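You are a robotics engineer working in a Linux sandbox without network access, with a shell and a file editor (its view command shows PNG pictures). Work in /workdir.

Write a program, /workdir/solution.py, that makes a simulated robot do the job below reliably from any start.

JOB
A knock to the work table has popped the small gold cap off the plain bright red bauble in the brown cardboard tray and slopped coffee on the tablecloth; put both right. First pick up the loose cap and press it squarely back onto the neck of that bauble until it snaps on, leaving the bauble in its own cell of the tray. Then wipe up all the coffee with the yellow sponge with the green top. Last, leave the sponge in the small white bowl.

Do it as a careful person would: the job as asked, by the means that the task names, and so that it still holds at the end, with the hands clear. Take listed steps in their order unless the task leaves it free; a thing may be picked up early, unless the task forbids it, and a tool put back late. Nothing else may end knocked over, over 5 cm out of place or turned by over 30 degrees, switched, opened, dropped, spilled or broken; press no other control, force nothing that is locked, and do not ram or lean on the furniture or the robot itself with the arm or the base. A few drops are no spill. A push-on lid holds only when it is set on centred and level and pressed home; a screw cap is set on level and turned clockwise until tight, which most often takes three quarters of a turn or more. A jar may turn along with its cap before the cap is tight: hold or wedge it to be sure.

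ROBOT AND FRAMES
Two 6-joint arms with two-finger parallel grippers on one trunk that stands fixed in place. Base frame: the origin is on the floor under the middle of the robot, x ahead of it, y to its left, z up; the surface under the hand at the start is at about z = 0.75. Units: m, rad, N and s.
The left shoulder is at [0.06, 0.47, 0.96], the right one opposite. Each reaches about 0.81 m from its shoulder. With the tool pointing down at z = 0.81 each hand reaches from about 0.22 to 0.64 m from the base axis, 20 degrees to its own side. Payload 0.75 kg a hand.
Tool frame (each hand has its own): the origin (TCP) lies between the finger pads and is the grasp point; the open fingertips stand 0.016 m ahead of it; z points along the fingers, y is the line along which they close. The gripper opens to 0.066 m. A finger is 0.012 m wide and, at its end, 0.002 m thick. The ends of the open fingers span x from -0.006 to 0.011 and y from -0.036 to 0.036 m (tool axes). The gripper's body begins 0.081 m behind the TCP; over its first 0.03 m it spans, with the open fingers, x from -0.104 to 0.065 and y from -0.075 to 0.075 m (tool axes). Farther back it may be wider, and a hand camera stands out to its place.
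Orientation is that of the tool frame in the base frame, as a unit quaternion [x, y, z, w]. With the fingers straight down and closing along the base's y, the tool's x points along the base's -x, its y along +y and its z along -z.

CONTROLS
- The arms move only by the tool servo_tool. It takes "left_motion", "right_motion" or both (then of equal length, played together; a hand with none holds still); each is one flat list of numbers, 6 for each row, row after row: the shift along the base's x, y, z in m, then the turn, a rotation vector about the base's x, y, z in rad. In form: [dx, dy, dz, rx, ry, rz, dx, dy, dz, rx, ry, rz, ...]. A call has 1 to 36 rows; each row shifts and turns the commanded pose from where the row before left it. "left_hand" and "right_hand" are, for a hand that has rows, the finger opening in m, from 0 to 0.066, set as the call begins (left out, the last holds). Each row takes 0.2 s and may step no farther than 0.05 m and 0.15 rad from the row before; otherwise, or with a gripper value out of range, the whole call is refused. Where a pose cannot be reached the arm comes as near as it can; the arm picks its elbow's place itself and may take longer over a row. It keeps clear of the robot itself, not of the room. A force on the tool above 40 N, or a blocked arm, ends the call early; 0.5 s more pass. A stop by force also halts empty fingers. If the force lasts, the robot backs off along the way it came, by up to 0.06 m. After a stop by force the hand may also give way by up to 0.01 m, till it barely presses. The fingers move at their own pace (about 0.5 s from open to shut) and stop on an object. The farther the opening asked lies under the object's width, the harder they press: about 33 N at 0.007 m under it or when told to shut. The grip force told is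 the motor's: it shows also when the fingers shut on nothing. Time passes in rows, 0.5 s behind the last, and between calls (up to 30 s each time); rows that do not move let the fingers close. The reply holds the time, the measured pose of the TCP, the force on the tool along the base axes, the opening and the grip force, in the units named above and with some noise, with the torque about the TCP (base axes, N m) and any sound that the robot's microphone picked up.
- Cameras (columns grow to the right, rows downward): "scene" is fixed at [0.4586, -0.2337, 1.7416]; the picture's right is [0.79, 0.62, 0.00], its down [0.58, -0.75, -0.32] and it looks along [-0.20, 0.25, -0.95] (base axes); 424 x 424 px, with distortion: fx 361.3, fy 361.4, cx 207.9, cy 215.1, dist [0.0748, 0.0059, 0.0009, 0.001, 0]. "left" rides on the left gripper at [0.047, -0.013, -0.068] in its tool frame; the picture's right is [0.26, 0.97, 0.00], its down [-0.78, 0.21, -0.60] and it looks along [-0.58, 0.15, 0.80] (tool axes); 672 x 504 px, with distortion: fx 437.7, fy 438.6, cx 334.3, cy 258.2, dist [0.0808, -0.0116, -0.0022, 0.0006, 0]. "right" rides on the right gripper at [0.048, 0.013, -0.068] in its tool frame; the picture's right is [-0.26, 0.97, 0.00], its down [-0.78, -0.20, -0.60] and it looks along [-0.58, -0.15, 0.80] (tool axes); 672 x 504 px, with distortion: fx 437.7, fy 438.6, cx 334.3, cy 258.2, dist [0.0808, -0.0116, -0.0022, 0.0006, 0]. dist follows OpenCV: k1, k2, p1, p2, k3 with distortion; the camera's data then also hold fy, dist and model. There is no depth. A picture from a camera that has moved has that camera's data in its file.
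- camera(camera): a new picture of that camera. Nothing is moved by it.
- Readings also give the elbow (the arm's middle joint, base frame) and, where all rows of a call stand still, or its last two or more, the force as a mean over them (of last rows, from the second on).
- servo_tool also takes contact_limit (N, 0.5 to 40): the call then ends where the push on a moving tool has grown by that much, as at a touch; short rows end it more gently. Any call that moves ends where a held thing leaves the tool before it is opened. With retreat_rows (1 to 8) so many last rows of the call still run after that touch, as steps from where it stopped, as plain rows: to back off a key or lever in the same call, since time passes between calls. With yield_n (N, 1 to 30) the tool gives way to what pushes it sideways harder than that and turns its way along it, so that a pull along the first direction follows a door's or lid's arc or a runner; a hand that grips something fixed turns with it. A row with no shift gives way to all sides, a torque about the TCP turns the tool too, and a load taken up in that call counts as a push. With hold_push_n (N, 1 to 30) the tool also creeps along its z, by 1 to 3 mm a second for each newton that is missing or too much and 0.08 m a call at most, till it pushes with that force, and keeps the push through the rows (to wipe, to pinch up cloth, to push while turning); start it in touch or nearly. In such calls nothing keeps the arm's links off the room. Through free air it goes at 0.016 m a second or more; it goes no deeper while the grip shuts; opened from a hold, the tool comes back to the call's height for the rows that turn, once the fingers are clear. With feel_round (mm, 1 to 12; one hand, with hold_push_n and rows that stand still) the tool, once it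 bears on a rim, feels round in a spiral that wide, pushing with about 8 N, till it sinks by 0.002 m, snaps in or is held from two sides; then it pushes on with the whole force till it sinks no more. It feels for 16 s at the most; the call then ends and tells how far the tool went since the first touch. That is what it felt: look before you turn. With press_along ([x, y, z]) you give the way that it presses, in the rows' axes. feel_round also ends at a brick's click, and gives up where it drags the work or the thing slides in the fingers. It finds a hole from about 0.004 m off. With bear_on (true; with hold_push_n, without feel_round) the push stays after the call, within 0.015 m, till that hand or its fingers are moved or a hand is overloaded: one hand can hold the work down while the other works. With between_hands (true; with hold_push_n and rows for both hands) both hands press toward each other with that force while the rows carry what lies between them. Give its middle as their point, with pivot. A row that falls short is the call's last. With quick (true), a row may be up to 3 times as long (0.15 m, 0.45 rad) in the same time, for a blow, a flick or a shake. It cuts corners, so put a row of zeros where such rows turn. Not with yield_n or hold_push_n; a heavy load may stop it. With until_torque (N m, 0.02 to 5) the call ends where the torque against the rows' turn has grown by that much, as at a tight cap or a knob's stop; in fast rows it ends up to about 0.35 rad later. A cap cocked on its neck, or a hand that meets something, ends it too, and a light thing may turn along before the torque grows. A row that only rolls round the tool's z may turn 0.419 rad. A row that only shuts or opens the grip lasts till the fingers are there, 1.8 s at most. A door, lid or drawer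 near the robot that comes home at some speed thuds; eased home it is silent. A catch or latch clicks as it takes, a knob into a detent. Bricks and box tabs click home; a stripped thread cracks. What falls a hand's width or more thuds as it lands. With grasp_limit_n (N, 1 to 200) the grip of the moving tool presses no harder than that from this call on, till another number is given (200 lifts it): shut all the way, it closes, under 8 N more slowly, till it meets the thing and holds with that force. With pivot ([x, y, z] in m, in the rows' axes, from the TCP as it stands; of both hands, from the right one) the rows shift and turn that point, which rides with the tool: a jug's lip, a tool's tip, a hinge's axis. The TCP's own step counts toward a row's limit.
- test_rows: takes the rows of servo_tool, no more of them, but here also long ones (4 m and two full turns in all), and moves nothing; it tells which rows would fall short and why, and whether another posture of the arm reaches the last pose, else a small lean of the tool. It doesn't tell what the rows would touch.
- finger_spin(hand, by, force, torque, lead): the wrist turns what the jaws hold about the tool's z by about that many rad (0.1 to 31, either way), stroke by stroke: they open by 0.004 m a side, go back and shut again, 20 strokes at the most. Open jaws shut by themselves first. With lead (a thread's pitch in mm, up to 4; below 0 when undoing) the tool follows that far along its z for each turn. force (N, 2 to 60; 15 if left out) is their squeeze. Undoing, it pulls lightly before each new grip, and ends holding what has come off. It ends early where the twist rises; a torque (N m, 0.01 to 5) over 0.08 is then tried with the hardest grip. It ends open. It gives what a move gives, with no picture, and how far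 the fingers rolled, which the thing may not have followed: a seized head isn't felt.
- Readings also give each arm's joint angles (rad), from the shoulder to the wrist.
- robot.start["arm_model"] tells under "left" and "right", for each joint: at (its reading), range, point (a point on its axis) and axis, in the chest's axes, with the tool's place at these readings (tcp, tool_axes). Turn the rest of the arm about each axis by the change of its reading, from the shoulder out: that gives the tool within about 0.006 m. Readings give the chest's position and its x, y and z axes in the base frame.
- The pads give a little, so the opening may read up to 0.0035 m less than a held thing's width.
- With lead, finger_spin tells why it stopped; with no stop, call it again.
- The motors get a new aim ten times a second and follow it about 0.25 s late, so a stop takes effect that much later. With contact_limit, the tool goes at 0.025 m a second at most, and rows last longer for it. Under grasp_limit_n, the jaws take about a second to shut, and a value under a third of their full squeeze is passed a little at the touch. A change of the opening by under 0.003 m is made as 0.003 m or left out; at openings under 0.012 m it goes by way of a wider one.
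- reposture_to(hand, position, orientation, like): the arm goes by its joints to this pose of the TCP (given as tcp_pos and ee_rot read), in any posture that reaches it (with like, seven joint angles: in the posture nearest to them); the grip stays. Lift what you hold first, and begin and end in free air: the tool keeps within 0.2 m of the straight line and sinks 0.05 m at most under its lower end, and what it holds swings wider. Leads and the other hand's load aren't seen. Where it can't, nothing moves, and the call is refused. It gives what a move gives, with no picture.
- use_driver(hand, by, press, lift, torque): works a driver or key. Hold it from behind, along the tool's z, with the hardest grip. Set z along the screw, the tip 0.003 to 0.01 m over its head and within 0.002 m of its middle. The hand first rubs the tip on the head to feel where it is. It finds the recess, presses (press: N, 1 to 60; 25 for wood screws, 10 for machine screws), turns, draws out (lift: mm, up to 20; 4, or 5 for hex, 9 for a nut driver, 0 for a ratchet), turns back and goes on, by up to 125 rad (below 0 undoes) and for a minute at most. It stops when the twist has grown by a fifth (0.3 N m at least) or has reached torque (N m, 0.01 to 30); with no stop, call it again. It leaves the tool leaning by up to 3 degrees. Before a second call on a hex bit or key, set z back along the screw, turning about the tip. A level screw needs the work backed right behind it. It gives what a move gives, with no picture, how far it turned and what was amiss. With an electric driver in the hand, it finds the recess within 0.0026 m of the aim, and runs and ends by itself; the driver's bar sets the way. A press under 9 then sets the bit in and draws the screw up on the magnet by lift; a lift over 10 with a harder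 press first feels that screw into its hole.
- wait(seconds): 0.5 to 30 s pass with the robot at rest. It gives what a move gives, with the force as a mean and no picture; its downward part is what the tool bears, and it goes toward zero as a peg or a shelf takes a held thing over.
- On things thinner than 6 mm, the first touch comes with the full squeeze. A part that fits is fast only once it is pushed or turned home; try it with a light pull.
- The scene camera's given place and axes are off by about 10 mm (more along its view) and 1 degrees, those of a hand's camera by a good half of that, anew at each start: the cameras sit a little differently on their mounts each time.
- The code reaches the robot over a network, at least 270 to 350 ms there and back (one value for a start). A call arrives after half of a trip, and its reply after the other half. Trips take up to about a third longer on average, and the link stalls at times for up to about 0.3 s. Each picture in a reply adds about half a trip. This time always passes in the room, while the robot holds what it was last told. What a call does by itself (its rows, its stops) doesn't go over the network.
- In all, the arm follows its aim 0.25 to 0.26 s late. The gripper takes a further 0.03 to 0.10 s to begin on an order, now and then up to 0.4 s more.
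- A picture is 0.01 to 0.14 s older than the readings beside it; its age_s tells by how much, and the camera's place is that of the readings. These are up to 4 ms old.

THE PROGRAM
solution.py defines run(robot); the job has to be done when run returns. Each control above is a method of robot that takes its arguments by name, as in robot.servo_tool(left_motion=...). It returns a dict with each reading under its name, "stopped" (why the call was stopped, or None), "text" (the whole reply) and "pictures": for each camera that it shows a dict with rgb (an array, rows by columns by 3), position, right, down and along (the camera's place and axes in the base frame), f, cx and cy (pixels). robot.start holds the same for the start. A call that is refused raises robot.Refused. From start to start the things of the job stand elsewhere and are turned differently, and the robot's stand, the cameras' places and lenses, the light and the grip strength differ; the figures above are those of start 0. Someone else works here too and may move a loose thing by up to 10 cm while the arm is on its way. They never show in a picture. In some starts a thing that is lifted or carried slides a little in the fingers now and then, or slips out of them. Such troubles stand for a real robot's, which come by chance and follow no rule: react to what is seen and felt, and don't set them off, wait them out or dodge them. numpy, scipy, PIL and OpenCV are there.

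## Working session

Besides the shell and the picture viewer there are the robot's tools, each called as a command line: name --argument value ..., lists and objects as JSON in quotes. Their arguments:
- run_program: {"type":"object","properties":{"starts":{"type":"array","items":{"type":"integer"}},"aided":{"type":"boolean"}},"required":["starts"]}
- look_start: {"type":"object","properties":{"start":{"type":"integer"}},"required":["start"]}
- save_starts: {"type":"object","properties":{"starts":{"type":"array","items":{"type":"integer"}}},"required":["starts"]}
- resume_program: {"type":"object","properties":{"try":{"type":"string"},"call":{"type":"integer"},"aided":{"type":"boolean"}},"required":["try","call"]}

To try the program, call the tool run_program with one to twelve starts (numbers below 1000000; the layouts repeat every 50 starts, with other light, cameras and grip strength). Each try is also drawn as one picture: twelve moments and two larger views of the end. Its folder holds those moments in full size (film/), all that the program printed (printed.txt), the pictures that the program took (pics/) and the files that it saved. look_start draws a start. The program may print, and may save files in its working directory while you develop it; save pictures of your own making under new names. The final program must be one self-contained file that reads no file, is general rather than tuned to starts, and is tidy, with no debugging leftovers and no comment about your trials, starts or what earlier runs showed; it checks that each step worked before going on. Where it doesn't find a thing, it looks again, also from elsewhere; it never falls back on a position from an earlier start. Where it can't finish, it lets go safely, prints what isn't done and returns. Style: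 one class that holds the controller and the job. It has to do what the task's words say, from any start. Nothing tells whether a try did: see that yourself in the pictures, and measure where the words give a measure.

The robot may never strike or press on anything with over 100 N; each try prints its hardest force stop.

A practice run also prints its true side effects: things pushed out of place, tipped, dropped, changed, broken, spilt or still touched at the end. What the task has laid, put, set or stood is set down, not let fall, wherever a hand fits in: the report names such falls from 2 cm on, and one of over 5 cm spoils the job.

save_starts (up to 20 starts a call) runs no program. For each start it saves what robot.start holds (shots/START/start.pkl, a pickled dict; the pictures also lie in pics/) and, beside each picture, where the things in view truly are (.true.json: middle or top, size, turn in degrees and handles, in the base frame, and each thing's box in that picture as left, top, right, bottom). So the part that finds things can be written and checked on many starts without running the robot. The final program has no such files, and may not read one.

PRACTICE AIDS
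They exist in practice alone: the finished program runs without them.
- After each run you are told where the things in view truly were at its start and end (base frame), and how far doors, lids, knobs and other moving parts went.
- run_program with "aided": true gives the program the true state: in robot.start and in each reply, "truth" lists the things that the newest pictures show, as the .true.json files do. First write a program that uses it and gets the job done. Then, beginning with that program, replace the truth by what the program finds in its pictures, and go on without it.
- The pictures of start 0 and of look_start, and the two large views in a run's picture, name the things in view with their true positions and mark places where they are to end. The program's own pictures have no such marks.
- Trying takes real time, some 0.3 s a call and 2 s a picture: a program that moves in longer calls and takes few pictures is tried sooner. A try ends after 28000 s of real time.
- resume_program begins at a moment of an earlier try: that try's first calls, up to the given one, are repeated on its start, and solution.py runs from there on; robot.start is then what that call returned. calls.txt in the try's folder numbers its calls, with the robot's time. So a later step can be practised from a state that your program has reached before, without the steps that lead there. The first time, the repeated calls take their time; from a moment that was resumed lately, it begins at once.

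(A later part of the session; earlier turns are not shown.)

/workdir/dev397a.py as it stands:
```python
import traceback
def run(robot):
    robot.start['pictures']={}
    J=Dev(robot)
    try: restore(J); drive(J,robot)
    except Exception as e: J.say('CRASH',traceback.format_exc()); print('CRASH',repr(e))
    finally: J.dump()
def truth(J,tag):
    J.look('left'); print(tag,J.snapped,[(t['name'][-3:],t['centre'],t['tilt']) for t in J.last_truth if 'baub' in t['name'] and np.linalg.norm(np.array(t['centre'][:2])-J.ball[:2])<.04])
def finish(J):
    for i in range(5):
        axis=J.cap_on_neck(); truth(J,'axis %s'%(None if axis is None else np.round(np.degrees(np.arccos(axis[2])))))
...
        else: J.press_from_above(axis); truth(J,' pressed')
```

resume_program --try "099_start397" --call 120

```text
start 397: the program ran to its end; ended at 469 s after 88 calls; force stops 0; side effects: plain bauble tipped; plain bauble/cap tipped; plain bauble/cap on the floor; plain bauble was pushed out of place; picture: runs/116_start397/film.png
truly, at the start (base frame, m): plain bauble middle [0.374, 0.328, 0.786], turned -90.0 degrees; sponge middle [0.384, -0.337, 0.766]; weighing bowl middle [0.393, -0.198, 0.774], turned 140.0 degrees; bauble cap middle [0.374, 0.184, 0.823], turned -90.0 degrees; bauble cap middle [0.374, 0.112, 0.823], turned -90.0 degrees; bauble cap middle [0.374, 0.256, 0.823], turned -90.0 degrees; bauble cap middle [0.446, 0.184, 0.823], turned -90.0 degrees; plain bauble middle [0.374, 0.184, 0.786], turned -90.0 degrees; plain bauble middle [0.374, 0.112, 0.786], turned -90.0 degrees; bauble cap middle [0.446, 0.256, 0.823], turned -90.0 degrees; plain bauble middle [0.374, 0.256, 0.786], turned -90.0 degrees; plain bauble middle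 [0.446, 0.184, 0.786], turned -90.0 degrees; bauble cap middle [0.29, 0.07, 0.759], turned -90.0 degrees; plain bauble middle [0.446, 0.256, 0.786], turned -90.0 degrees; bauble tray middle [0.41, 0.22, 0.764], turned -90.0 degrees; bauble cap middle [0.446, 0.328, 0.823], turned -90.0 degrees
truly, at the end (base frame, m): plain bauble middle [0.388, 0.334, 0.784], turned -113.0 degrees; sponge middle [0.405, -0.191, 0.8]; weighing bowl middle [0.393, -0.198, 0.774], turned 140.0 degrees; bauble cap middle [0.458, 0.325, 0.823], turned -93.0 degrees; bauble cap middle [0.383, 0.256, 0.823], turned -93.0 degrees; plain bauble middle [0.459, 0.325, 0.786], turned -93.0 degrees; plain bauble middle [0.384, 0.256, 0.786], turned -93.0 degrees; bauble cap middle [0.455, 0.253, 0.823], turned -93.0 degrees; cash box key middle [0.52, -0.673, 0.79], turned to 0.0 degrees (shut 0.0, open 90.0); bauble cap middle [0.381, 0.184, 0.823], turned -93.0 degrees; gift card middle [0.545, -0.46, 0.75], turned -90.0 degrees; plain bauble middle [0.456, 0.253, 0.786], turned -93.0 degrees; rubber stamp middle [0.54, -0.34, 0.789], turned -90.0 degrees; white print blank middle [0.545, 0.51, 0.751], turned -90.0 degrees; engraver switch middle [0.634, 0.337, 0.95], slid to 0.0 (shut 0.0, open 0.014); plain bauble middle [0.381, 0.184, 0.786], turned -93.0 degrees
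truly, parts that move: turntable switch slides from 0 (shut) to 14 (open) mm: 0 at the start, 0 to 0 on the way, 0 at the end; engraver switch slides from 0 (shut) to 14 (open) mm: 0 at the start, 0 to 0 on the way, 0 at the end; cash box key turns from 0 (shut) to 90 (open) degrees: 0 at the start, 0 to 0 on the way, 0 at the end; kitchen scale tare button slides from 0 (shut) to 2 (open) mm: -0 at the start, -0 to -0 on the way, -0 at the end; start key slides from 0 (shut) to 2 (open) mm: -0 at the start, -0 to -0 on the way, -0 at the end; turntable plate turns from 0 (shut) to 360 (open) degrees: 0 at the start, 0 to 0 on the way, 0 at the end; cash box lid turns from 0 (shut) to 105 (open) degrees: -0 at the start, -0 to -0 on the way, -0 at the end
elbow 1.74 [2.2, -5.0, -1.9]
elbow 1.16 [3.5, -9.5, 4.0]
elbow 0.78 [-7.6, 13.4, -4.6]
done
```

```bash
cd /workdir; cat build.sh; ls src; ls runs | tail -5; grep -n "0.42" src/*.py dev397a.py
```

```text
#!/bin/bash
cd /workdir; cat src/*.py > job.py; if [ -n "$1" ]; then cat job.py $1 > solution.py; fi
00_head.py
05_init.py
10_geom.py
15_arm.py
20_calib.py
25_plan.py
30_close.py
32_held.py
34_sponge_fit.py
38_seek.py
40_cap.py
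50_sponge.py
112_start397
113_start397
114_start397
115_start397
116_start397
src/00_head.py:23:    ((0.0095, 0.0042, 0.0110), (0.0142, 0.0142, -0.0120)),
src/25_plan.py:3:    def plan(self, view, height, step=0.002, middle=(0.42, 0.0), reach=(0.30, 0.62)):
src/40_cap.py:12:            elif self.snapped or axis[2] < np.cos(0.42):
```

```bash
cd /workdir; cat src/40_cap.py; cat dev397a.py; cat dev397c.py
```

```text
    # -------------------------------------------------------------- the cap

    def cap_bauble(self):
        self.look_round("left")
        axis = None
        for _ in range(16):
            if axis is None:
                self.snapped = False
                held = self.fetch_cap()
                if held is None or not self.set_cap_on(held):
                    continue
            elif self.snapped or axis[2] < np.cos(0.42):
                self.set_upright(axis)
            else:
                self.press_from_above(axis)
            axis = self.cap_on_neck()
            if self.snapped and (axis is None or axis[2] >= np.cos(0.18)):
                return
        if not self.snapped:
            raise RuntimeError("the cap did not snap on")

    def look_round(self, hand):
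        """Find bauble and cap; the camera's place is learnt at the cap, for the fingers hardly show above the tray."""
        self.ball = self.locate(hand, self.spot_bauble, "red bauble")[1].centre
        self.arms[hand].mount_views.clear()
        self.cap = self.locate(hand, self.spot_cap, "cap")[1].centre

    def fetch_cap(self):
        """Make the bauble ready, and bring the cap to its side of the tray; gives how the cap is held, or None."""
        hand = "left"
        self.grip(hand, OPEN)
        self.come_over_ball(None)
        self.right_bare_neck()
        fix = self.arms[hand].fix
        held = self.take_cap(hand)
        if held is not None:
            self.arms[hand].fix = fix
            self.travel(hand, self.way_round(self.pose(hand)[0], self.ball))
        return held

    def take_cap(self, hand):
        """Pick the cap off the cloth; gives the middle of its foot in the tool frame, from the fingertips."""
        self.grip(hand, OPEN)
        self.arms[hand].mount_views.clear()
        view, patch = self.locate(hand, self.spot_cap, "cap", self.cap)
        self.cap = None
        foot = self.cap_on_cloth(view, patch.centre * [1, 1, 0] + TABLE_Z * UP, 0.03)
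        if foot is None:
            return None
        hemmed_in = self.is_hemmed_in(view, foot)
        self.move(hand, foot + 0.04 * UP, DOWNWARD, **{hand + "_hand": 0.04})
        view = self.look(hand)
        self.learn_mount(hand, view)
        foot = self.cap_on_cloth(view, foot, 0.015)
        if foot is None:
            return None
        lie = self.find_lie(view, foot + 0.008 * UP)
        if lie and lie.tilt:
            if hemmed_in:
                raise RuntimeError("the cap has tipped over where the fingers have no room")
            self.cap = self.right_cap(hand, lie)
            return None
        foot = self.feel_cloth(hand, foot, DOWNWARD)
        foot = self.cap_on_cloth(self.look(hand), foot, 0.008)
        if foot is None:
            return None
        self.settle(hand, foot + 0.002 * UP, DOWNWARD, 0.001, 6)
        self.grip(hand, 0, 200)
        if not self.has_cap(hand):
            self.grip(hand, 0.04)
            return None
        self.arms[hand].laden = True
        tip, axes = self.pose(hand)
        return axes.T @ (foot + 0.001 * UP - tip) * [1, 0, 1]

    def feel_cloth(self, hand, place, axes):
        """Touch the cloth with the fingers astride a place, and lift them; gives the place at the height felt."""
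        self.settle(hand, place + 0.025 * UP, axes, 0.003, 4)
        self.move(hand, place + 0.008 * UP, axes)
        self.touch(hand, NOWHERE, place[2])
        place = np.r_[place[:2], self.pose(hand)[0][2]]
        self.dip(hand, NOWHERE, place[2] + 0.006)
        self.move(hand, place + 0.010 * UP, axes)
        return place

    def right_cap(self, hand, lie):
        """Pinch a tipped cap lightly, so that it can swivel, and roll it onto its foot; gives its new place."""
        way, hinge = lie.way, np.cross(UP, lie.way)
        axes = self.facing(way * np.sign(way @ self.outreach(hand, lie.centre)))
        place = self.feel_cloth(hand, np.r_[lie.centre[:2], TABLE_Z], axes)
        lie = self.find_lie(self.look(hand), place + 0.008 * UP) or lie
        pivot = np.r_[lie.centre[:2], place[2] + 0.009] - 0.001 * way

        def rocked(lean, drag, sink):
            leaning = self.turn(lean * hinge) @ axes
            return pivot - drag * way - sink * UP + 0.003 * leaning[:, 2], leaning

        self.settle(hand, *rocked(0.25, 0, 0), 0.001, 4)
        self.grip(hand, 0, 12)
        for stage in ((0.25, 0.005, 0.003), (0.25, 0.008, 0.003), (0, 0.012, 0.003), (-0.25, 0.016, 0.003),
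                      (-0.25, 0.016, 0.006)):
            self.move(hand, *rocked(*stage), 0.004, learn=False)
        self.press(hand, NOWHERE)
        self.let_go(hand, 0.04)
        self.move(hand, self.pose(hand)[0] + 0.04 * UP, axes)
        return place - 0.016 * way

    def cap_on_cloth(self, view, foot, leeway):
        sight = self.find_cap(view, foot + 0.004 * UP, leeway)
        return None if sight is None else view.eye + sight * (foot[2] + 0.004 - view.eye[2]) / sight[2] - 0.004 * UP

    def has_cap(self, hand):
        return 0.012 < self.opening(hand) < 0.0175

    def see_ball(self, held=None):
        """Look at the bauble from where the hand is and note its middle; None if it doesn't show."""
        view = self.look("left")
        view.hidden = self.finger_mask(view) | (held is not None and self.cap_mask(view, held))
        fits = [fit for leeway in (0, 0.008, 0.015) if (fit := self.find_ball(view, self.ball, leeway, view.hidden))]
        if not fits:
            return None
        self.ball = max(fits, key=lambda fit: fit.share).centre
        return view

    def come_over_ball(self, held):
        view, patch = self.locate("left", self.spot_bauble, "red bauble", self.ball)
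        self.ball = patch.centre
        self.move("left", self.ball + 0.09 * UP, DOWNWARD)
        view = self.look("left")
        hidden = self.finger_mask(view) | (held is not None and self.cap_mask(view, held))
        self.learn_lean("left", view)
        ball = self.find_ball(view, self.ball, 0.02, hidden)
        if ball:
            self.ball = ball.centre

    def set_cap_on(self, held):
        """Try the cap on the neck with light touches till it sinks, press it, and let go.

        If the cap has moved in the fingers or the neck leans, the cap goes back on the cloth; that gives False.
        """
        hand, axis, axes, lost, first, deep = "left", UP, DOWNWARD, False, None, 0.0025
        for _ in range(12):
            if lost and self.has_cap(hand):
                self.come_over_ball(held)
            lost = True
            if not self.has_cap(hand):
                break
            self.move(hand, self.ball + NECK_RISE * axis + [0.006, 0, 0.040] - axes @ held, axes)
            view = self.see_ball(held)
            neck = view and self.find_neck(view, self.ball, view.hidden)
            if not neck:
                continue
            first = first or view
            if not self.sits_as_before(view, first) or (view is not first and neck.axis[2] < np.cos(0.07)):
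                break
            axis, axes = neck.axis, self.swing(UP, UP + neck.axis) @ DOWNWARD
            self.move(hand, self.ball + NECK_RISE * axis + [0.001, -0.0007, 0.005] - axes @ held, axes)
            view = self.see_ball(held)
            seen = view and self.find_held(view, held, AHEAD)
            if seen is None:
                continue
            held, mouth, lost = seen, self.ball + NECK_RISE * axis + next(self.aims), False
            self.line_up(held, mouth, axes)
            depth = self.touch_neck(held, mouth, deep)
            if depth > deep and self.has_cap(hand):
                self.push_home(held, mouth - (deep + 0.003) * UP)
                return True
            deep = min(deep, max(depth + 0.0023, 0.001))
            self.dip(hand, held, mouth[2] + 0.005)
            if depth < -0.0016:
                break
        if not self.has_cap(hand):
            self.let_go(hand, 0.03)
            return True
        self.cap = self.set_down(hand, self.ball - 0.1 * AHEAD)
        return False

    def push_home(self, held, limit):
        """Press the cap that has sunk onto the neck, no deeper than a limit, and let go.

        A bauble that has slid from under the cap leans and would roll over when freed, so it is first turned up.
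        """
        hand = "left"
        for _ in range(3):
            for force in (6, 10, 13):
                if self.snapped or self.sunk(held, limit) > 0 or not self.press(hand, force * UP):
                    break
            self.press(hand, NOWHERE)
            axis = self.unit(self.point(hand, held)[0] - self.ball) if self.see_ball(held) else UP
            if axis[2] > np.cos(0.16):
                break
            self.turn_up(axis)
        self.let_go(hand, 0.03)

    def right_bare_neck(self):
        """The cap hardly takes on a leaning neck, so the empty fingers set it upright."""
        for height in (0.075, 0.07, 0.085, 0.075):
            self.travel("left", self.ball + height * UP + 0.006 * AHEAD)
            view = self.see_ball()
            neck = view and self.find_neck(view, self.ball, view.hidden)
            if neck and neck.axis[2] > np.cos(0.05):
                return
            if neck:
                self.set_upright(neck.axis)

    def touch_neck(self, held, mouth, deep):
        """Lower the cap with a few newtons, and once more where it is nearly deep; gives how far it sank."""
        if not self.has_cap("left"):
            return -np.inf
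        self.touch("left", held, mouth[2])
        if -0.0012 < self.sunk(held, mouth) - deep < 0.0002:
            self.touch("left", held, mouth[2] - 0.002)
        return self.sunk(held, mouth)

    def sunk(self, held, mouth):
        return mouth[2] - self.point("left", held)[0][2]

    def line_up(self, held, mouth, axes):
        """Nudge the base joint and the wrist till a dip of the shoulder would land the cap on the mouth."""
        for _ in range(8):
            angles = self.joints("left")
            foot, jacobian = self.point("left", held)
            slant = jacobian[:, 1] / jacobian[2, 1]
            landing = (jacobian - np.outer(slant, jacobian[2]))[:2, [0, 4]]
            change = np.zeros(6)
            change[[0, 4]] = np.linalg.solve(landing, (mouth - foot + slant * (foot - mouth)[2])[:2])
            size = np.abs(change) * np.linalg.norm(jacobian, axis=0)
            if size.max() > 0.003 or not 0.0015 < (foot - mouth)[2] < 0.008:
                self.move("left", mouth + 0.004 * slant - axes @ held, axes)
            elif size.max() > 0.0003:
                change[size <= 0.0003] = 0
                self.steer("left", [angles + change / 2, angles + change])
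            else:
                break

    def along(self, axis):
        """The left tool's axes, tipped so that the fingers point down a leaning axis, as far as there is room."""
        lean, axes = self.turn_of(self.swing(UP, axis)), self.pose("left")[1]
        return self.turn(self.unit(lean) * min(np.linalg.norm(lean), 0.38)) @ self.swing(-axes[:, 2], UP) @ axes

    def cap_on_neck(self):
        """The way from the bauble's middle to the cap on it; None if the neck is bare.

        The hand turns crosswise, so that its fingers face the flat sides of the cap's loop.
        """
        axis, axes = None, CROSSWISE
        self.travel("left", self.ball + 0.08 * UP, self.along(UP))
        self.move("left", self.ball + 0.09 * UP, axes)
        self.learn_lean("left", self.look("left"))
        for height in (0.07, 0.075, 0.09):
            self.travel("left", self.ball - height * axes[:, 2], axes)
            view = self.see_ball()
            crown = view and self.find_crown(view, self.ball, view.hidden)
            if crown:
                axis, before, axes = crown.axis, axes, self.along(crown.axis)
                if axes[:, 2] @ before[:, 2] > np.cos(0.12):
                    break
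        return axis

    def press_from_above(self, axis):
        """Straddle the cap's loop, so that the fingertips bear on its shoulders, and push it home."""
        hand, axes = "left", self.along(axis)
        top = self.ball + (NECK_RISE - 0.0035 + CAP_HEIGHT) * axis
        for _ in range(4):
            self.move(hand, top + 0.015 * axis, axes, left_hand=0.024)
            self.line_up(NOWHERE, top - 0.0005 * axes[:, 0], axes)
            for _ in range(3):
                if self.sunk(NOWHERE, top) < -0.002:
                    self.dip(hand, NOWHERE, top[2] + 0.0012, learn=True)
            if self.grip(hand, 0.008) < 0.012:
                self.dip(hand, NOWHERE, top[2] - 0.002, rest=False)
                through_foot = self.unit(top - self.ball + BALL_RADIUS * UP)
                for force in (8, 13, 17, 21, 25):
                    strayed = np.linalg.norm(self.pose(hand)[0] - top) > 0.005
                    if self.snapped or strayed or not self.press(hand, force * through_foot):
                        break
                self.press(hand, NOWHERE)
                self.dip(hand, NOWHERE, self.pose(hand)[0][2] + 0.002)
                self.grip(hand, 0.024)
                return
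            top += max(0.0007 - self.sunk(NOWHERE, top), 0) * axis
            self.grip(hand, 0.024)

    def set_upright(self, axis):
        """Take a leaning bauble by its cap or its neck, and turn it about its middle.

        The fingers close across a lean that is too steep to follow, lest they lever a loose cap off.
        They ease off in stages, for a sudden release can flick it away.
        """
        hand = "left"
        if axis[2] < np.cos(0.4):
            self.move(hand, self.ball + 0.08 * UP, self.facing(axis * np.sign(axis @ self.outreach(hand, self.ball))))
        hold, axes = self.ball + (NECK_RISE - 0.0025) * axis, self.along(axis)
        self.move(hand, hold - 0.02 * axes[:, 2], axes, left_hand=0.026)
        self.settle(hand, hold, axes, 0.0015)
        if self.grip(hand, 0, 15) > 0.008:
            self.turn_up(axis)
            self.grip(hand, self.grip(hand, 0, 3) + 0.003)
        self.grip(hand, 0.026, 15)

    def turn_up(self, axis):
        """Turn the left hand about the bauble's middle till a leaning axis points up, and relax."""
        tip, axes = self.pose("left")
        turns = self.turn(np.outer(np.linspace(0.1, 1, 10), self.turn_of(self.swing(axis, UP))))
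        self.follow("left", [(self.ball + turn @ (tip - self.ball) - 0.001 * UP, turn @ axes) for turn in turns])
        self.press("left", NOWHERE)

import traceback
def run(robot):
    robot.start['pictures']={}
    J=Dev(robot)
    try: restore(J); drive(J,robot)
    except Exception as e: J.say('CRASH',traceback.format_exc()); print('CRASH',repr(e))
    finally: J.dump()
def truth(J,tag):
    J.look('left'); print(tag,J.snapped,[(t['name'][-3:],t['centre'],t['tilt']) for t in J.last_truth if 'baub' in t['name'] and np.linalg.norm(np.array(t['centre'][:2])-J.ball[:2])<.04])
def finish(J):
    for i in range(5):
        axis=J.cap_on_neck(); truth(J,'axis %s'%(None if axis is None else np.round(np.degrees(np.arccos(axis[2])))))
        if axis is None or J.snapped and axis[2]>=np.cos(.18): break
        if J.snapped or axis[2]<np.cos(.42): J.set_upright(axis); truth(J,' righted')
        else: J.press_from_above(axis); truth(J,' pressed')
def drive(J,robot): finish(J)
```

```bash
cd /workdir; cat src/00_head.py src/05_init.py src/10_geom.py src/15_arm.py; cat main.py
```

```text
"""Cap the red bauble, wipe up the coffee and leave the sponge in the bowl."""
from itertools import chain, cycle, product
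from types import SimpleNamespace

import cv2
import numpy as np
from scipy.ndimage import binary_closing, binary_fill_holes, gaussian_filter, map_coordinates
from scipy.optimize import least_squares
from scipy.spatial import cKDTree
from scipy.spatial.transform import Rotation

UP = np.array([0.0, 0.0, 1.0])
AHEAD = np.array([1.0, 0.0, 0.0])
NOWHERE = np.zeros(3)
DOWNWARD = np.diag([-1.0, 1.0, -1.0])
CROSSWISE = np.array([[0.0, 1.0, 0.0], [1.0, 0.0, 0.0], [0.0, 0.0, -1.0]])
JOINTS = [0, 1, 3, 4, 5, 6]
TABLE_Z = 0.75

# The fingers in the tool frame; y counts outward from a pad's face.
TIP = np.array([0.0036, 0.0, 0.016])
FINGER_EDGES = (
    ((0.0095, 0.0042, 0.0110), (0.0142, 0.0142, -0.0120)),
    ((0.0072, -0.0001, 0.0160), (0.0000, -0.0001, 0.0160)),
    ((-0.0020, 0.0001, 0.0140), (-0.0129, 0.0031, -0.0160)),
)
PLAY = np.array([0.003, 0.015, 0.009, 0.003, 0.005, 0.003])
STIFFNESS = np.array([120.0, 200.0, 260.0, 40.0, 37.0, 40.0])
OPEN = 0.066
REACH = 0.59
LEAST_REACH = {"left": 0.31, "right": 0.22}
WRIST = 0.2
STRETCH = 0.6
TRAVEL_Z = 0.88
OUTLOOKS = ((0.28, 0.45), (0.28, 0.3), (0.4, 0.3), (0.4, 0.15), (0.28, 0.15), (0.28, 0.0), (0.4, 0.0))

CAP_RADIUS = 0.008
CAP_HEIGHT = 0.0085
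CAP_TILTS = (0.0, 0.9, 2.06)
PETAL_RADIUS = 0.009
PETAL_DROP = 0.003
BALL_RADIUS = 0.030
BALL_Z = 0.784
NECK_RISE = 0.035
CROWN_RISE = 0.033
NECK_RADIUS = 0.0066
BORE_RADIUS = 0.00615
AIMS = 0.0001 * np.array([(-11, 2, 0), (-11, 3, 0), (-7, 2, 0), (-11, 2, 0), (-15, 3, 0), (-11, 6, 0), (-11, -1, 0),
                          (1, 2, 0), (-22, 2, 0), (-4, 11, 0), (-17, -7, 0), (-4, -7, 0), (-17, 11, 0)])
SPONGE = (0.093, 0.0632, 0.032)
SPONGE_CORNER = 0.008
SPONGE_HOLD = 0.008
SQUEEZE = 0.030
OVERHANG = 0.024
BOWL_RADIUS = 0.050
BOWL_HEIGHT = 0.049
BOWL_LEEWAY = 0.066


class Job:
    """The controller of both arms and the steps of the job."""

    def __init__(self, robot):
        self.robot = robot
        self.now = dict(robot.start)
        self.arms = {hand: self.make_arm(hand) for hand in ("left", "right")}
        self.ball = None
        self.cap = None
        self.aims = cycle(AIMS)
        self.table = None
        self.bowl = None
        self.is_top = self.is_green
        self.sponge_handled = False
        self.snapped = False

    def run(self):
        steps = {"the cap is not on the bauble": self.cap_bauble,
                 "the coffee is not all wiped up": self.wipe_up,
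                 "the sponge is not in the bowl": self.stow_sponge,
                 "the hands are not clear": self.clear_hands}
        undone = []
        for failure, step in steps.items():
            try:
                step()
            except (RuntimeError, ValueError, cv2.error, self.robot.Refused) as trouble:
                undone.append(f"{failure} ({trouble})")
        print("Not done: " + "; ".join(undone) if undone else "Done: cap on, coffee wiped up, sponge in the bowl.")

    def clear_hands(self):
        """Set down on bare cloth whatever is still held, and stand aside."""
        for hand, arm in self.arms.items():
            if arm.laden:
                self.lose_aim(hand)
                self.set_down(hand, self.pose(hand)[0])
            self.stand_aside(hand)

    def make_arm(self, hand):
        start = self.robot.start
        model, chest = start["arm_model"][hand], np.array(start["chest position"])
        position, axes = self.reading(hand)
        view = self.as_view(start["pictures"][hand])
        mount = (axes.T @ view.axes, (view.eye - position) @ axes)
        return SimpleNamespace(
            zero=np.array(model["at"])[JOINTS], points=np.array(model["point"])[JOINTS] + chest,
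            hinges=self.unit(np.array(model["axis"])[JOINTS]), tcp=np.array(model["tcp"]) + chest,
            tool=Rotation.from_matrix(np.array(model["tool_axes"]).T).as_matrix(),
            aim=(position, axes), lag=np.c_[np.zeros(6), PLAY],
            doubt=np.tile(np.diag([0.008, 0.002]) ** 2, (6, 1, 1)),
            given_mount=mount, mount=mount, mount_views=[], fix=np.eye(3), laden=False)

    # ------------------------------------------------------------ geometry

    @staticmethod
    def turn(vector):
        return Rotation.from_rotvec(vector).as_matrix()

    @staticmethod
    def turn_of(matrix):
        return Rotation.from_matrix(matrix).as_rotvec()

    @staticmethod
    def unit(vector):
        vector = np.asarray(vector, float)
        return vector / np.maximum(np.linalg.norm(vector, axis=-1, keepdims=True), 1e-12)

    def swing(self, source, goal):
        """The shortest turn that takes one direction to another."""
        source, goal = self.unit(source), self.unit(goal)
        axis = np.cross(source, goal)
        return self.turn(self.unit(axis) * np.arctan2(np.linalg.norm(axis), source @ goal))

    def ring(self, centre, axis, radius, count=48):
        angle = np.linspace(0, 2 * np.pi, count, endpoint=False)
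        flat = np.c_[np.cos(angle), np.sin(angle), np.zeros(count)]
        return centre + radius * flat @ self.swing(UP, axis).T

    @staticmethod
    def as_view(picture):
        lens = np.array([[picture["f"], 0, picture["cx"]],
                         [0, picture.get("fy", picture["f"]), picture["cy"]], [0, 0, 1.0]])
        axes = np.array([picture["right"], picture["down"], picture["along"]], float).T
        return SimpleNamespace(rgb=np.asarray(picture["rgb"]), lens=lens,
                               dist=np.array(picture.get("dist", np.zeros(5)), float),
                               axes=Rotation.from_matrix(axes).as_matrix(),
                               eye=np.array(picture["position"], float))

    @staticmethod
    def pixels(view, points):
        local = (np.asarray(points, float) - view.eye) @ view.axes
        depth = np.maximum(local[..., 2], 1e-3)
        x, y = np.clip(local[..., 0] / depth, -2, 2), np.clip(local[..., 1] / depth, -2, 2)
        k1, k2, p1, p2, k3 = view.dist
        r2 = x * x + y * y
        bounded = np.minimum(r2, 2.0)
        gain = 1 + bounded * (k1 + bounded * (k2 + bounded * k3))
        bent = np.stack([x * gain + 2 * p1 * x * y + p2 * (r2 + 2 * x * x),
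                         y * gain + 2 * p2 * x * y + p1 * (r2 + 2 * y * y)], -1)
        return bent * np.diag(view.lens)[:2] + view.lens[:2, 2]

    def rays(self, view, pixels):
        flat = cv2.undistortPoints(np.array(pixels, float).reshape(-1, 1, 2), view.lens, view.dist)[:, 0]
        return self.unit(np.c_[flat, np.ones(len(flat))]) @ view.axes.T

    @staticmethod
    def sample(image, pixels):
        return map_coordinates(image, [pixels[..., 1], pixels[..., 0]], order=1, mode="nearest")

    @staticmethod
    def in_picture(view, pixels, margin=0):
        rows, columns = view.rgb.shape[:2]
        return np.all((pixels >= margin) & (pixels <= [columns - 1 - margin, rows - 1 - margin]), axis=-1)

    def seek_edges(self, image, pixels, normals, reach):
        """Where the image rises most steeply along each normal, and how steeply."""
        steps = np.arange(-reach - 1.5, reach + 1.51, 0.25)
        profile = self.sample(image, pixels[:, None] + steps[None, :, None] * normals[:, None])
        slope = np.gradient(profile, 0.25, axis=1)
        peak = np.where(np.abs(steps) <= reach, slope, -np.inf).argmax(1)
        steepest = slope[np.arange(len(peak)), peak]
        weight = np.maximum(slope - 0.5 * steepest[:, None], 0) * (np.abs(steps - steps[peak, None]) <= 1.5)
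        offset = (weight * steps).sum(1) / np.maximum(weight.sum(1), 1e-9)
        return pixels + offset[:, None] * normals, steepest

    def outward(self, outline):
        """The outward normals of a closed, convex outline."""
        along = np.roll(outline, -1, 0) - np.roll(outline, 1, 0)
        normals = self.unit(along[:, ::-1] * [1, -1])
        return normals * np.sign(np.sum(normals * (outline - outline.mean(0))))

    @staticmethod
    def blobs(mask, least, gap=3):
        """The connected parts of a mask as lists of pixels, the largest first."""
        kernel = cv2.getStructuringElement(cv2.MORPH_ELLIPSE, (gap, gap))
        joined = cv2.morphologyEx(mask.astype(np.uint8), cv2.MORPH_CLOSE, kernel)
        count, labels, stats, _ = cv2.connectedComponentsWithStats(joined)
        order = sorted(range(1, count), key=lambda i: -stats[i, 4])
        return [np.argwhere(labels == i)[:, ::-1].astype(float) for i in order if stats[i, 4] >= least]

    # ------------------------------------------------------------- the arms

    def reading(self, hand):
        return (np.array(self.now[hand + "_tcp_pos"], float),
                Rotation.from_quat(self.now[hand + "_ee_rot"]).as_matrix())

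    def pose(self, hand):
        """The fingertips' middle and the tool's axes, with the lean that the camera has shown."""
        position, axes = self.reading(hand)
        axes = self.arms[hand].fix @ axes
        return position + axes @ TIP, axes

    def opening(self, hand):
        return self.now[hand + "_grip_width"]

    def forward(self, arm, angles):
        rotation, shift, hinges, points = np.eye(3), np.zeros(3), [], []
        for hinge, point, angle in zip(arm.hinges, arm.points, angles - arm.zero):
            hinge, point = rotation @ hinge, rotation @ point + shift
            step = self.turn(hinge * angle)
            rotation, shift = step @ rotation, step @ (shift - point) + point
            hinges.append(hinge)
            points.append(point)
        position = rotation @ arm.tcp + shift
        jacobian = np.vstack([np.cross(hinges, position - np.array(points)).T, np.array(hinges).T])
        return position, rotation @ arm.tool, jacobian

    def inverse(self, arm, position, axes, angles):
        for _ in range(12):
            here, facing, jacobian = self.forward(arm, angles)
            error = np.r_[position - here, self.turn_of(axes @ facing.T)]
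            if np.abs(error).max() < 1e-6:
                break
            step = np.linalg.solve(jacobian.T @ jacobian + 1e-6 * np.eye(6), jacobian.T @ error)
            angles = angles + np.clip(step, -0.3, 0.3)
        return angles

    def joints(self, hand):
        coarse = np.array(self.now[hand + "_joint angles"], float)[JOINTS]
        return self.inverse(self.arms[hand], *self.reading(hand), coarse)

    def send(self, hand, aims, **options):
        """Play a list of commanded poses; False if the robot ended the call early."""
        arm = self.arms[hand]
        rows = []
        for position, axes in aims:
            step = np.r_[position - arm.aim[0], self.turn_of(axes @ arm.aim[1].T)]
            parts = 1 + int(max(np.linalg.norm(step[:3]) / 0.049, np.linalg.norm(step[3:]) / 0.148))
            rows += [step / parts] * parts
            arm.aim = (position, axes)
        for first in range(0, len(rows), 36):
            motion = [float(value) for value in np.ravel(rows[first:first + 36])]
            self.now.update(self.robot.servo_tool(**{hand + "_motion": motion}, **options))
            self.snapped |= "snap" in self.now["text"].partition("heard:")[2]
            if self.now["stopped"]:
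                self.lose_aim(hand)
                return False
        return True

    def lose_aim(self, hand):
        """After a stop the commanded pose is known only to lie near the tool, so the offsets are learnt anew."""
        arm = self.arms[hand]
        arm.aim, arm.lag[:, 0] = self.reading(hand), 0
        arm.doubt[:, 0, 0] += 0.012 ** 2

    def steer(self, hand, path, learn=True, rest=True, **options):
        """Lead the joints along a path, each command ahead of its joint by that joint's friction."""
        arm = self.arms[hand]
        first = before = self.joints(hand)
        lead, aims = np.zeros(6), []
        for angles in path:
            lead, before = np.clip(lead + (angles - before) / 0.0007, -1, 1), angles
            aims.append(self.forward(arm, angles + arm.lag[:, 0] + lead * arm.lag[:, 1])[:2])
        if rest:
            aims += [aims[-1]] * 3 + [self.forward(arm, path[-1] + arm.lag[:, 0])[:2]]
        if not self.send(hand, aims, **options):
            return False
        travel = np.abs(path[-1] - first).max()
        arm.doubt += np.diag([0.0002 + 0.03 * travel, 0.0001 + 0.002 * travel]) ** 2
        for joint, miss in enumerate(path[-1] - self.joints(hand)):
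            if learn and rest and abs(lead[joint]) > 0.9 and abs(miss) < 0.1:
                sense, doubt = np.array([1.0, lead[joint]]), arm.doubt[joint]
                gain = doubt @ sense / (sense @ doubt @ sense + (0.0018 + 0.01 * travel) ** 2)
                arm.lag[joint] += gain * miss
                doubt -= np.outer(gain, sense @ doubt)
        arm.lag = np.c_[np.clip(arm.lag[:, 0], -0.08, 0.08), np.clip(arm.lag[:, 1], 0.3 * PLAY, 1.8 * PLAY)]
        return True

    def follow(self, hand, poses, **options):
        """Lead the fingertips through poses, as near to them as the elbow stays bent."""
        arm, path = self.arms[hand], [self.joints(hand)]
        for tip, axes in poses:
            position, facing = tip - axes @ TIP, arm.fix.T @ axes
            wrist = position - WRIST * facing[:, 2] - arm.points[1]
            position -= self.unit(wrist) * max(np.linalg.norm(wrist) - STRETCH, 0)
            path.append(self.inverse(arm, position, facing, path[-1]))
        return self.steer(hand, path[1:], **options)

    def line(self, start, goal, step):
        """Poses along a straight way that begins and ends gently."""
        shift, turn = goal[0] - start[0], self.turn_of(goal[1] @ start[1].T)
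        count = 2 + int(max(np.linalg.norm(shift) / step, np.linalg.norm(turn) / 0.09))
        shares = (1 - np.cos(np.pi * np.arange(1, count + 1) / count)) / 2
        return [(start[0] + share * shift, self.turn(share * turn) @ start[1]) for share in shares]

    def move(self, hand, tip, axes=None, step=0.025, **options):
        start = self.pose(hand)
        goal = (np.array(tip, float), start[1] if axes is None else axes)
        return self.follow(hand, self.line(start, goal, step), **options)

    def settle(self, hand, tip, axes, tolerance, tries=5, **options):
        """Move again and again till the fingertips rest near enough to a place."""
        for _ in range(tries):
            if not self.move(hand, tip, axes, **options):
                return False
            if np.linalg.norm(self.pose(hand)[0] - tip) < tolerance:
                break
        return True

    def travel(self, hand, tip, axes=DOWNWARD, **options):
        """Go up, across above everything on the table, and down.

        A load that only shifts doesn't end the way, nor a stop up high with a straight elbow, where friction reads big.
        """
        goal = (np.array(tip, float), axes)
        for _ in range(4):
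            stops = [self.pose(hand), goal]
            if np.linalg.norm((goal[0] - stops[0][0])[:2]) > 0.02:
                stops[1:1] = [(np.r_[place[:2], TRAVEL_Z], facing) for place, facing in stops if place[2] < TRAVEL_Z]
            poses = [pose for leg in zip(stops, stops[1:]) for pose in self.line(*leg, 0.025)]
            if self.follow(hand, poses, **options):
                return
            stretched = self.joints(hand)[2] < 0.8 and self.pose(hand)[0][2] > TRAVEL_Z
            if not stretched and "left the tool" not in self.now["stopped"]:
                break
        raise RuntimeError("the arm was stopped on its way")

    def point(self, hand, offset):
        """The place of a point that rides with the fingertips, and how each joint moves it."""
        arm = self.arms[hand]
        position, axes, jacobian = self.forward(arm, self.joints(hand))
        lever = arm.fix @ axes @ (TIP + offset)
        return position + lever, jacobian[:3] + np.cross(jacobian[3:].T, lever).T

    def dip(self, hand, offset, height, learn=False, **options):
        """Raise or lower a point by the shoulder alone, so that friction holds the other joints still."""
        angles = self.joints(hand)
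        place, jacobian = self.point(hand, offset)
        change = np.eye(6)[1] * (height - place[2]) / jacobian[2, 1]
        return self.steer(hand, [angles + share * change for share in (0.25, 0.5, 0.75, 1)], learn=learn, **options)

    def touch(self, hand, offset, height):
        """Lower a point till it bears with a few newtons on what lies at that height."""
        lever = self.point(hand, offset)[1][2, 1]
        self.dip(hand, offset, height - np.clip(6.0 * lever ** 2 / STIFFNESS[1], 0.004, 0.006), rest=False)

    def press(self, hand, force):
        """Push against a force: each joint is asked for as much more as its share of that force bends it."""
        arm = self.arms[hand]
        bend = -force @ self.point(hand, NOWHERE)[1] / STIFFNESS
        bend[1] += arm.lag[1, 1] if force.any() else 0
        goal = self.forward(arm, self.joints(hand) + arm.lag[:, 0] + bend)[:2]
        return self.send(hand, self.line(arm.aim, goal, 1.0))

    def outreach(self, hand, place):
        """The level way from the shoulder to a place."""
        return (place - self.arms[hand].points[1]) * [1, 1, 0]

    def within(self, hand, place, reach):
        way = self.outreach(hand, place)
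        return place - self.unit(way) * max(np.linalg.norm(way) - reach, 0)

    def grip(self, hand, opening, force=None):
        options = {hand + "_hand": float(opening)}
        if force:
            options["grasp_limit_n"] = force
        self.send(hand, [self.arms[hand].aim] * (7 if force else 3), **options)
        return self.opening(hand)

    def let_go(self, hand, opening=OPEN):
        self.grip(hand, opening)
        self.arms[hand].laden = False

    def look(self, camera):
        return self.placed(self.robot.camera(camera=camera)["pictures"][camera], camera)

    def placed(self, picture, camera):
        """A picture with the best known place of its camera."""
        view = self.as_view(picture)
        if camera in self.arms:
            axes, eye = self.arms[camera].given_mount
            view.read_tool = view.axes @ axes.T
            view.tcp = view.eye - view.read_tool @ eye
            view.opening = self.opening(camera)
            self.relocate(view, camera)
        return view

    def relocate(self, view, hand):
        arm = self.arms[hand]
        view.tool = arm.fix @ view.read_tool
        view.axes = view.tool @ arm.mount[0]
        view.eye = view.tcp + view.tool @ arm.mount[1]



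def run(robot):
    Job(robot).run()
```

```bash
cd /workdir; sed -i 's/axis\[2\] < np.cos(0.42)/axis[2] < np.cos(0.3)/' src/40_cap.py; sed -i 's/np.cos(.42)/np.cos(.3)/' dev397a.py; cat devbase.py dev397.py dev397a.py dev397c.py > dev.py; ./build.sh dev.py; grep -n "np.cos(0.3)" solution.py; cat dev397.py; tail -5 runs/115_start397/printed.txt; head -5 runs/115_start397/calls.txt; ls runs/115_start397
```

```text
1078:            elif self.snapped or axis[2] < np.cos(0.3):

def restore(J):
    A=J.arms['left']; A.given_mount=(np.array([[0.2561642123053958, -0.7753827157066033, -0.5772014730727986], [0.9666328347289023, 0.20490886796106308, 0.15373131969407633], [-0.0009269077207477249, -0.5973223585421596, 0.8020007112389048]]),np.array([0.047680121716835375, -0.013451682256261336, -0.0678244663638744])); A.mount=(np.array([[0.2576458767783572, -0.7730024528884617, -0.5797290832859195], [0.9662179111635906, 0.21011763300307926, 0.14924318559937885], [0.006445954217874643, -0.5985965153002517, 0.801024757135893]]),np.array([0.04697672989975076, -0.0181894717449589, -0.0791687417426535])); A.fix=np.array([[0.9999645314868184, 0.00021108813108778107, 0.008419691808412203], [-0.00012180910030259182, 0.9999437823548005, -0.010602702132875876], [-0.008421456577743139, 0.010601300475711506, 0.9999083415480305]])
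    A.mount_views=[None]*3; J.ball=np.array([.3724,.3278,.7847])
 pressed False [('ble', [0.38, 0.332, 0.786], 20), ('cap', [0.366, 0.334, 0.822], 20)]
axis 22.0 False [('ble', [0.38, 0.332, 0.786], 20), ('cap', [0.366, 0.334, 0.822], 20)]
 pressed False [('ble', [0.38, 0.332, 0.786], 22), ('cap', [0.365, 0.333, 0.822], 22)]
axis 25.0 False [('ble', [0.38, 0.332, 0.786], 22), ('cap', [0.365, 0.333, 0.822], 22)]
 righted False [('ble', [0.383, 0.333, 0.786], 6), ('cap', [0.381, 0.336, 0.824], 6)]
1 4.8 s servo_tool
2 9.7 s servo_tool
3 10.1 s camera
4 15.0 s servo_tool
5 15.3 s camera
calls.txt
film
film.png
log.txt
pics
printed.txt
solution.py
views.pkl
```

resume_program --try "099_start397" --call 63 --aided true

```text
start 397: the program ran to its end; ended at 273 s after 71 calls; force stops 0; side effects: sponge was laid on the spill, not wiped over it; picture: runs/117_start397/film.png
truly, at the start (base frame, m): plain bauble middle [0.374, 0.328, 0.786], turned -90.0 degrees; sponge middle [0.384, -0.337, 0.766]; weighing bowl middle [0.393, -0.198, 0.774], turned 140.0 degrees; bauble cap middle [0.374, 0.184, 0.823], turned -90.0 degrees; bauble cap middle [0.374, 0.112, 0.823], turned -90.0 degrees; bauble cap middle [0.374, 0.256, 0.823], turned -90.0 degrees; bauble cap middle [0.446, 0.184, 0.823], turned -90.0 degrees; plain bauble middle [0.374, 0.184, 0.786], turned -90.0 degrees; plain bauble middle [0.374, 0.112, 0.786], turned -90.0 degrees; bauble cap middle [0.446, 0.256, 0.823], turned -90.0 degrees; plain bauble middle [0.374, 0.256, 0.786], turned -90.0 degrees; plain bauble middle [0.446, 0.184, 0.786], turned -90.0 degrees; bauble cap middle [0.29, 0.07, 0.759], turned -90.0 degrees; plain bauble middle [0.446, 0.256, 0.786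], turned -90.0 degrees; bauble tray middle [0.41, 0.22, 0.764], turned -90.0 degrees; bauble cap middle [0.446, 0.328, 0.823], turned -90.0 degrees
truly, at the end (base frame, m): plain bauble middle [0.383, 0.332, 0.786], turned -105.0 degrees; sponge middle [0.384, -0.337, 0.766]; weighing bowl middle [0.393, -0.198, 0.774], turned 140.0 degrees; bauble cap middle [0.384, 0.334, 0.823], turned -103.0 degrees; bauble cap middle [0.447, 0.328, 0.823], turned -90.0 degrees; bauble cap middle [0.375, 0.256, 0.823], turned -90.0 degrees; plain bauble middle [0.447, 0.328, 0.786], turned -90.0 degrees; bauble cap middle [0.447, 0.256, 0.823], turned -90.0 degrees; plain bauble middle [0.375, 0.256, 0.786], turned -90.0 degrees; plain bauble middle [0.447, 0.256, 0.786], turned -90.0 degrees; bauble cap middle [0.375, 0.184, 0.823], turned -90.0 degrees; bauble tray middle [0.411, 0.22, 0.764], turned -90.0 degrees; bauble cap middle [0.447, 0.184, 0.823], turned -90.0 degrees; plain bauble middle [0.375, 0.184, 0.786], turned -90.0 degrees; plain bauble middle [0.447, 0.184, 0.786], turned -90.0 degrees; clear acrylic blank middle [0.545, 0.285, 0.751], turned -90.0 degrees
axis 38.0 False [('ble', [0.368, 0.327, 0.786], 38), ('cap', [0.345, 0.324, 0.816], 38)]
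 righted False [('ble', [0.381, 0.328, 0.786], 16), ('cap', [0.37, 0.326, 0.823], 16)]
axis 18.0 False [('ble', [0.381, 0.328, 0.786], 16), ('cap', [0.37, 0.326, 0.823], 16)]
 righted False [('ble', [0.383, 0.333, 0.786], 3), ('cap', [0.383, 0.334, 0.825], 3)]
axis 4.0 False [('ble', [0.383, 0.333, 0.786], 3), ('cap', [0.383, 0.334, 0.825], 3)]
 pressed True [('ble', [0.383, 0.332, 0.786], 3), ('cap', [0.384, 0.334, 0.823], 3)]
axis 3.0 True [('ble', [0.383, 0.332, 0.786], 3), ('cap', [0.384, 0.334, 0.823], 3)]
```

```bash
cd /workdir; ./build.sh main.py; cp solution.py final_v8.py; awk 'length>120{print FILENAME": "FNR}' solution.py; wc -l solution.py; python3 -m pyflakes solution.py 2>&1 | head; python3 -c "import ast;ast.parse(open('solution.py').read())"; grep -n "truth\|open(\|print(\|imwrite\|pickle" solution.py
```

```text
1718 solution.py
python3.13: No module named pyflakes
87:        print("Not done: " + "; ".join(undone) if undone else "Done: cap on, coffee wiped up, sponge in the bowl.")
```

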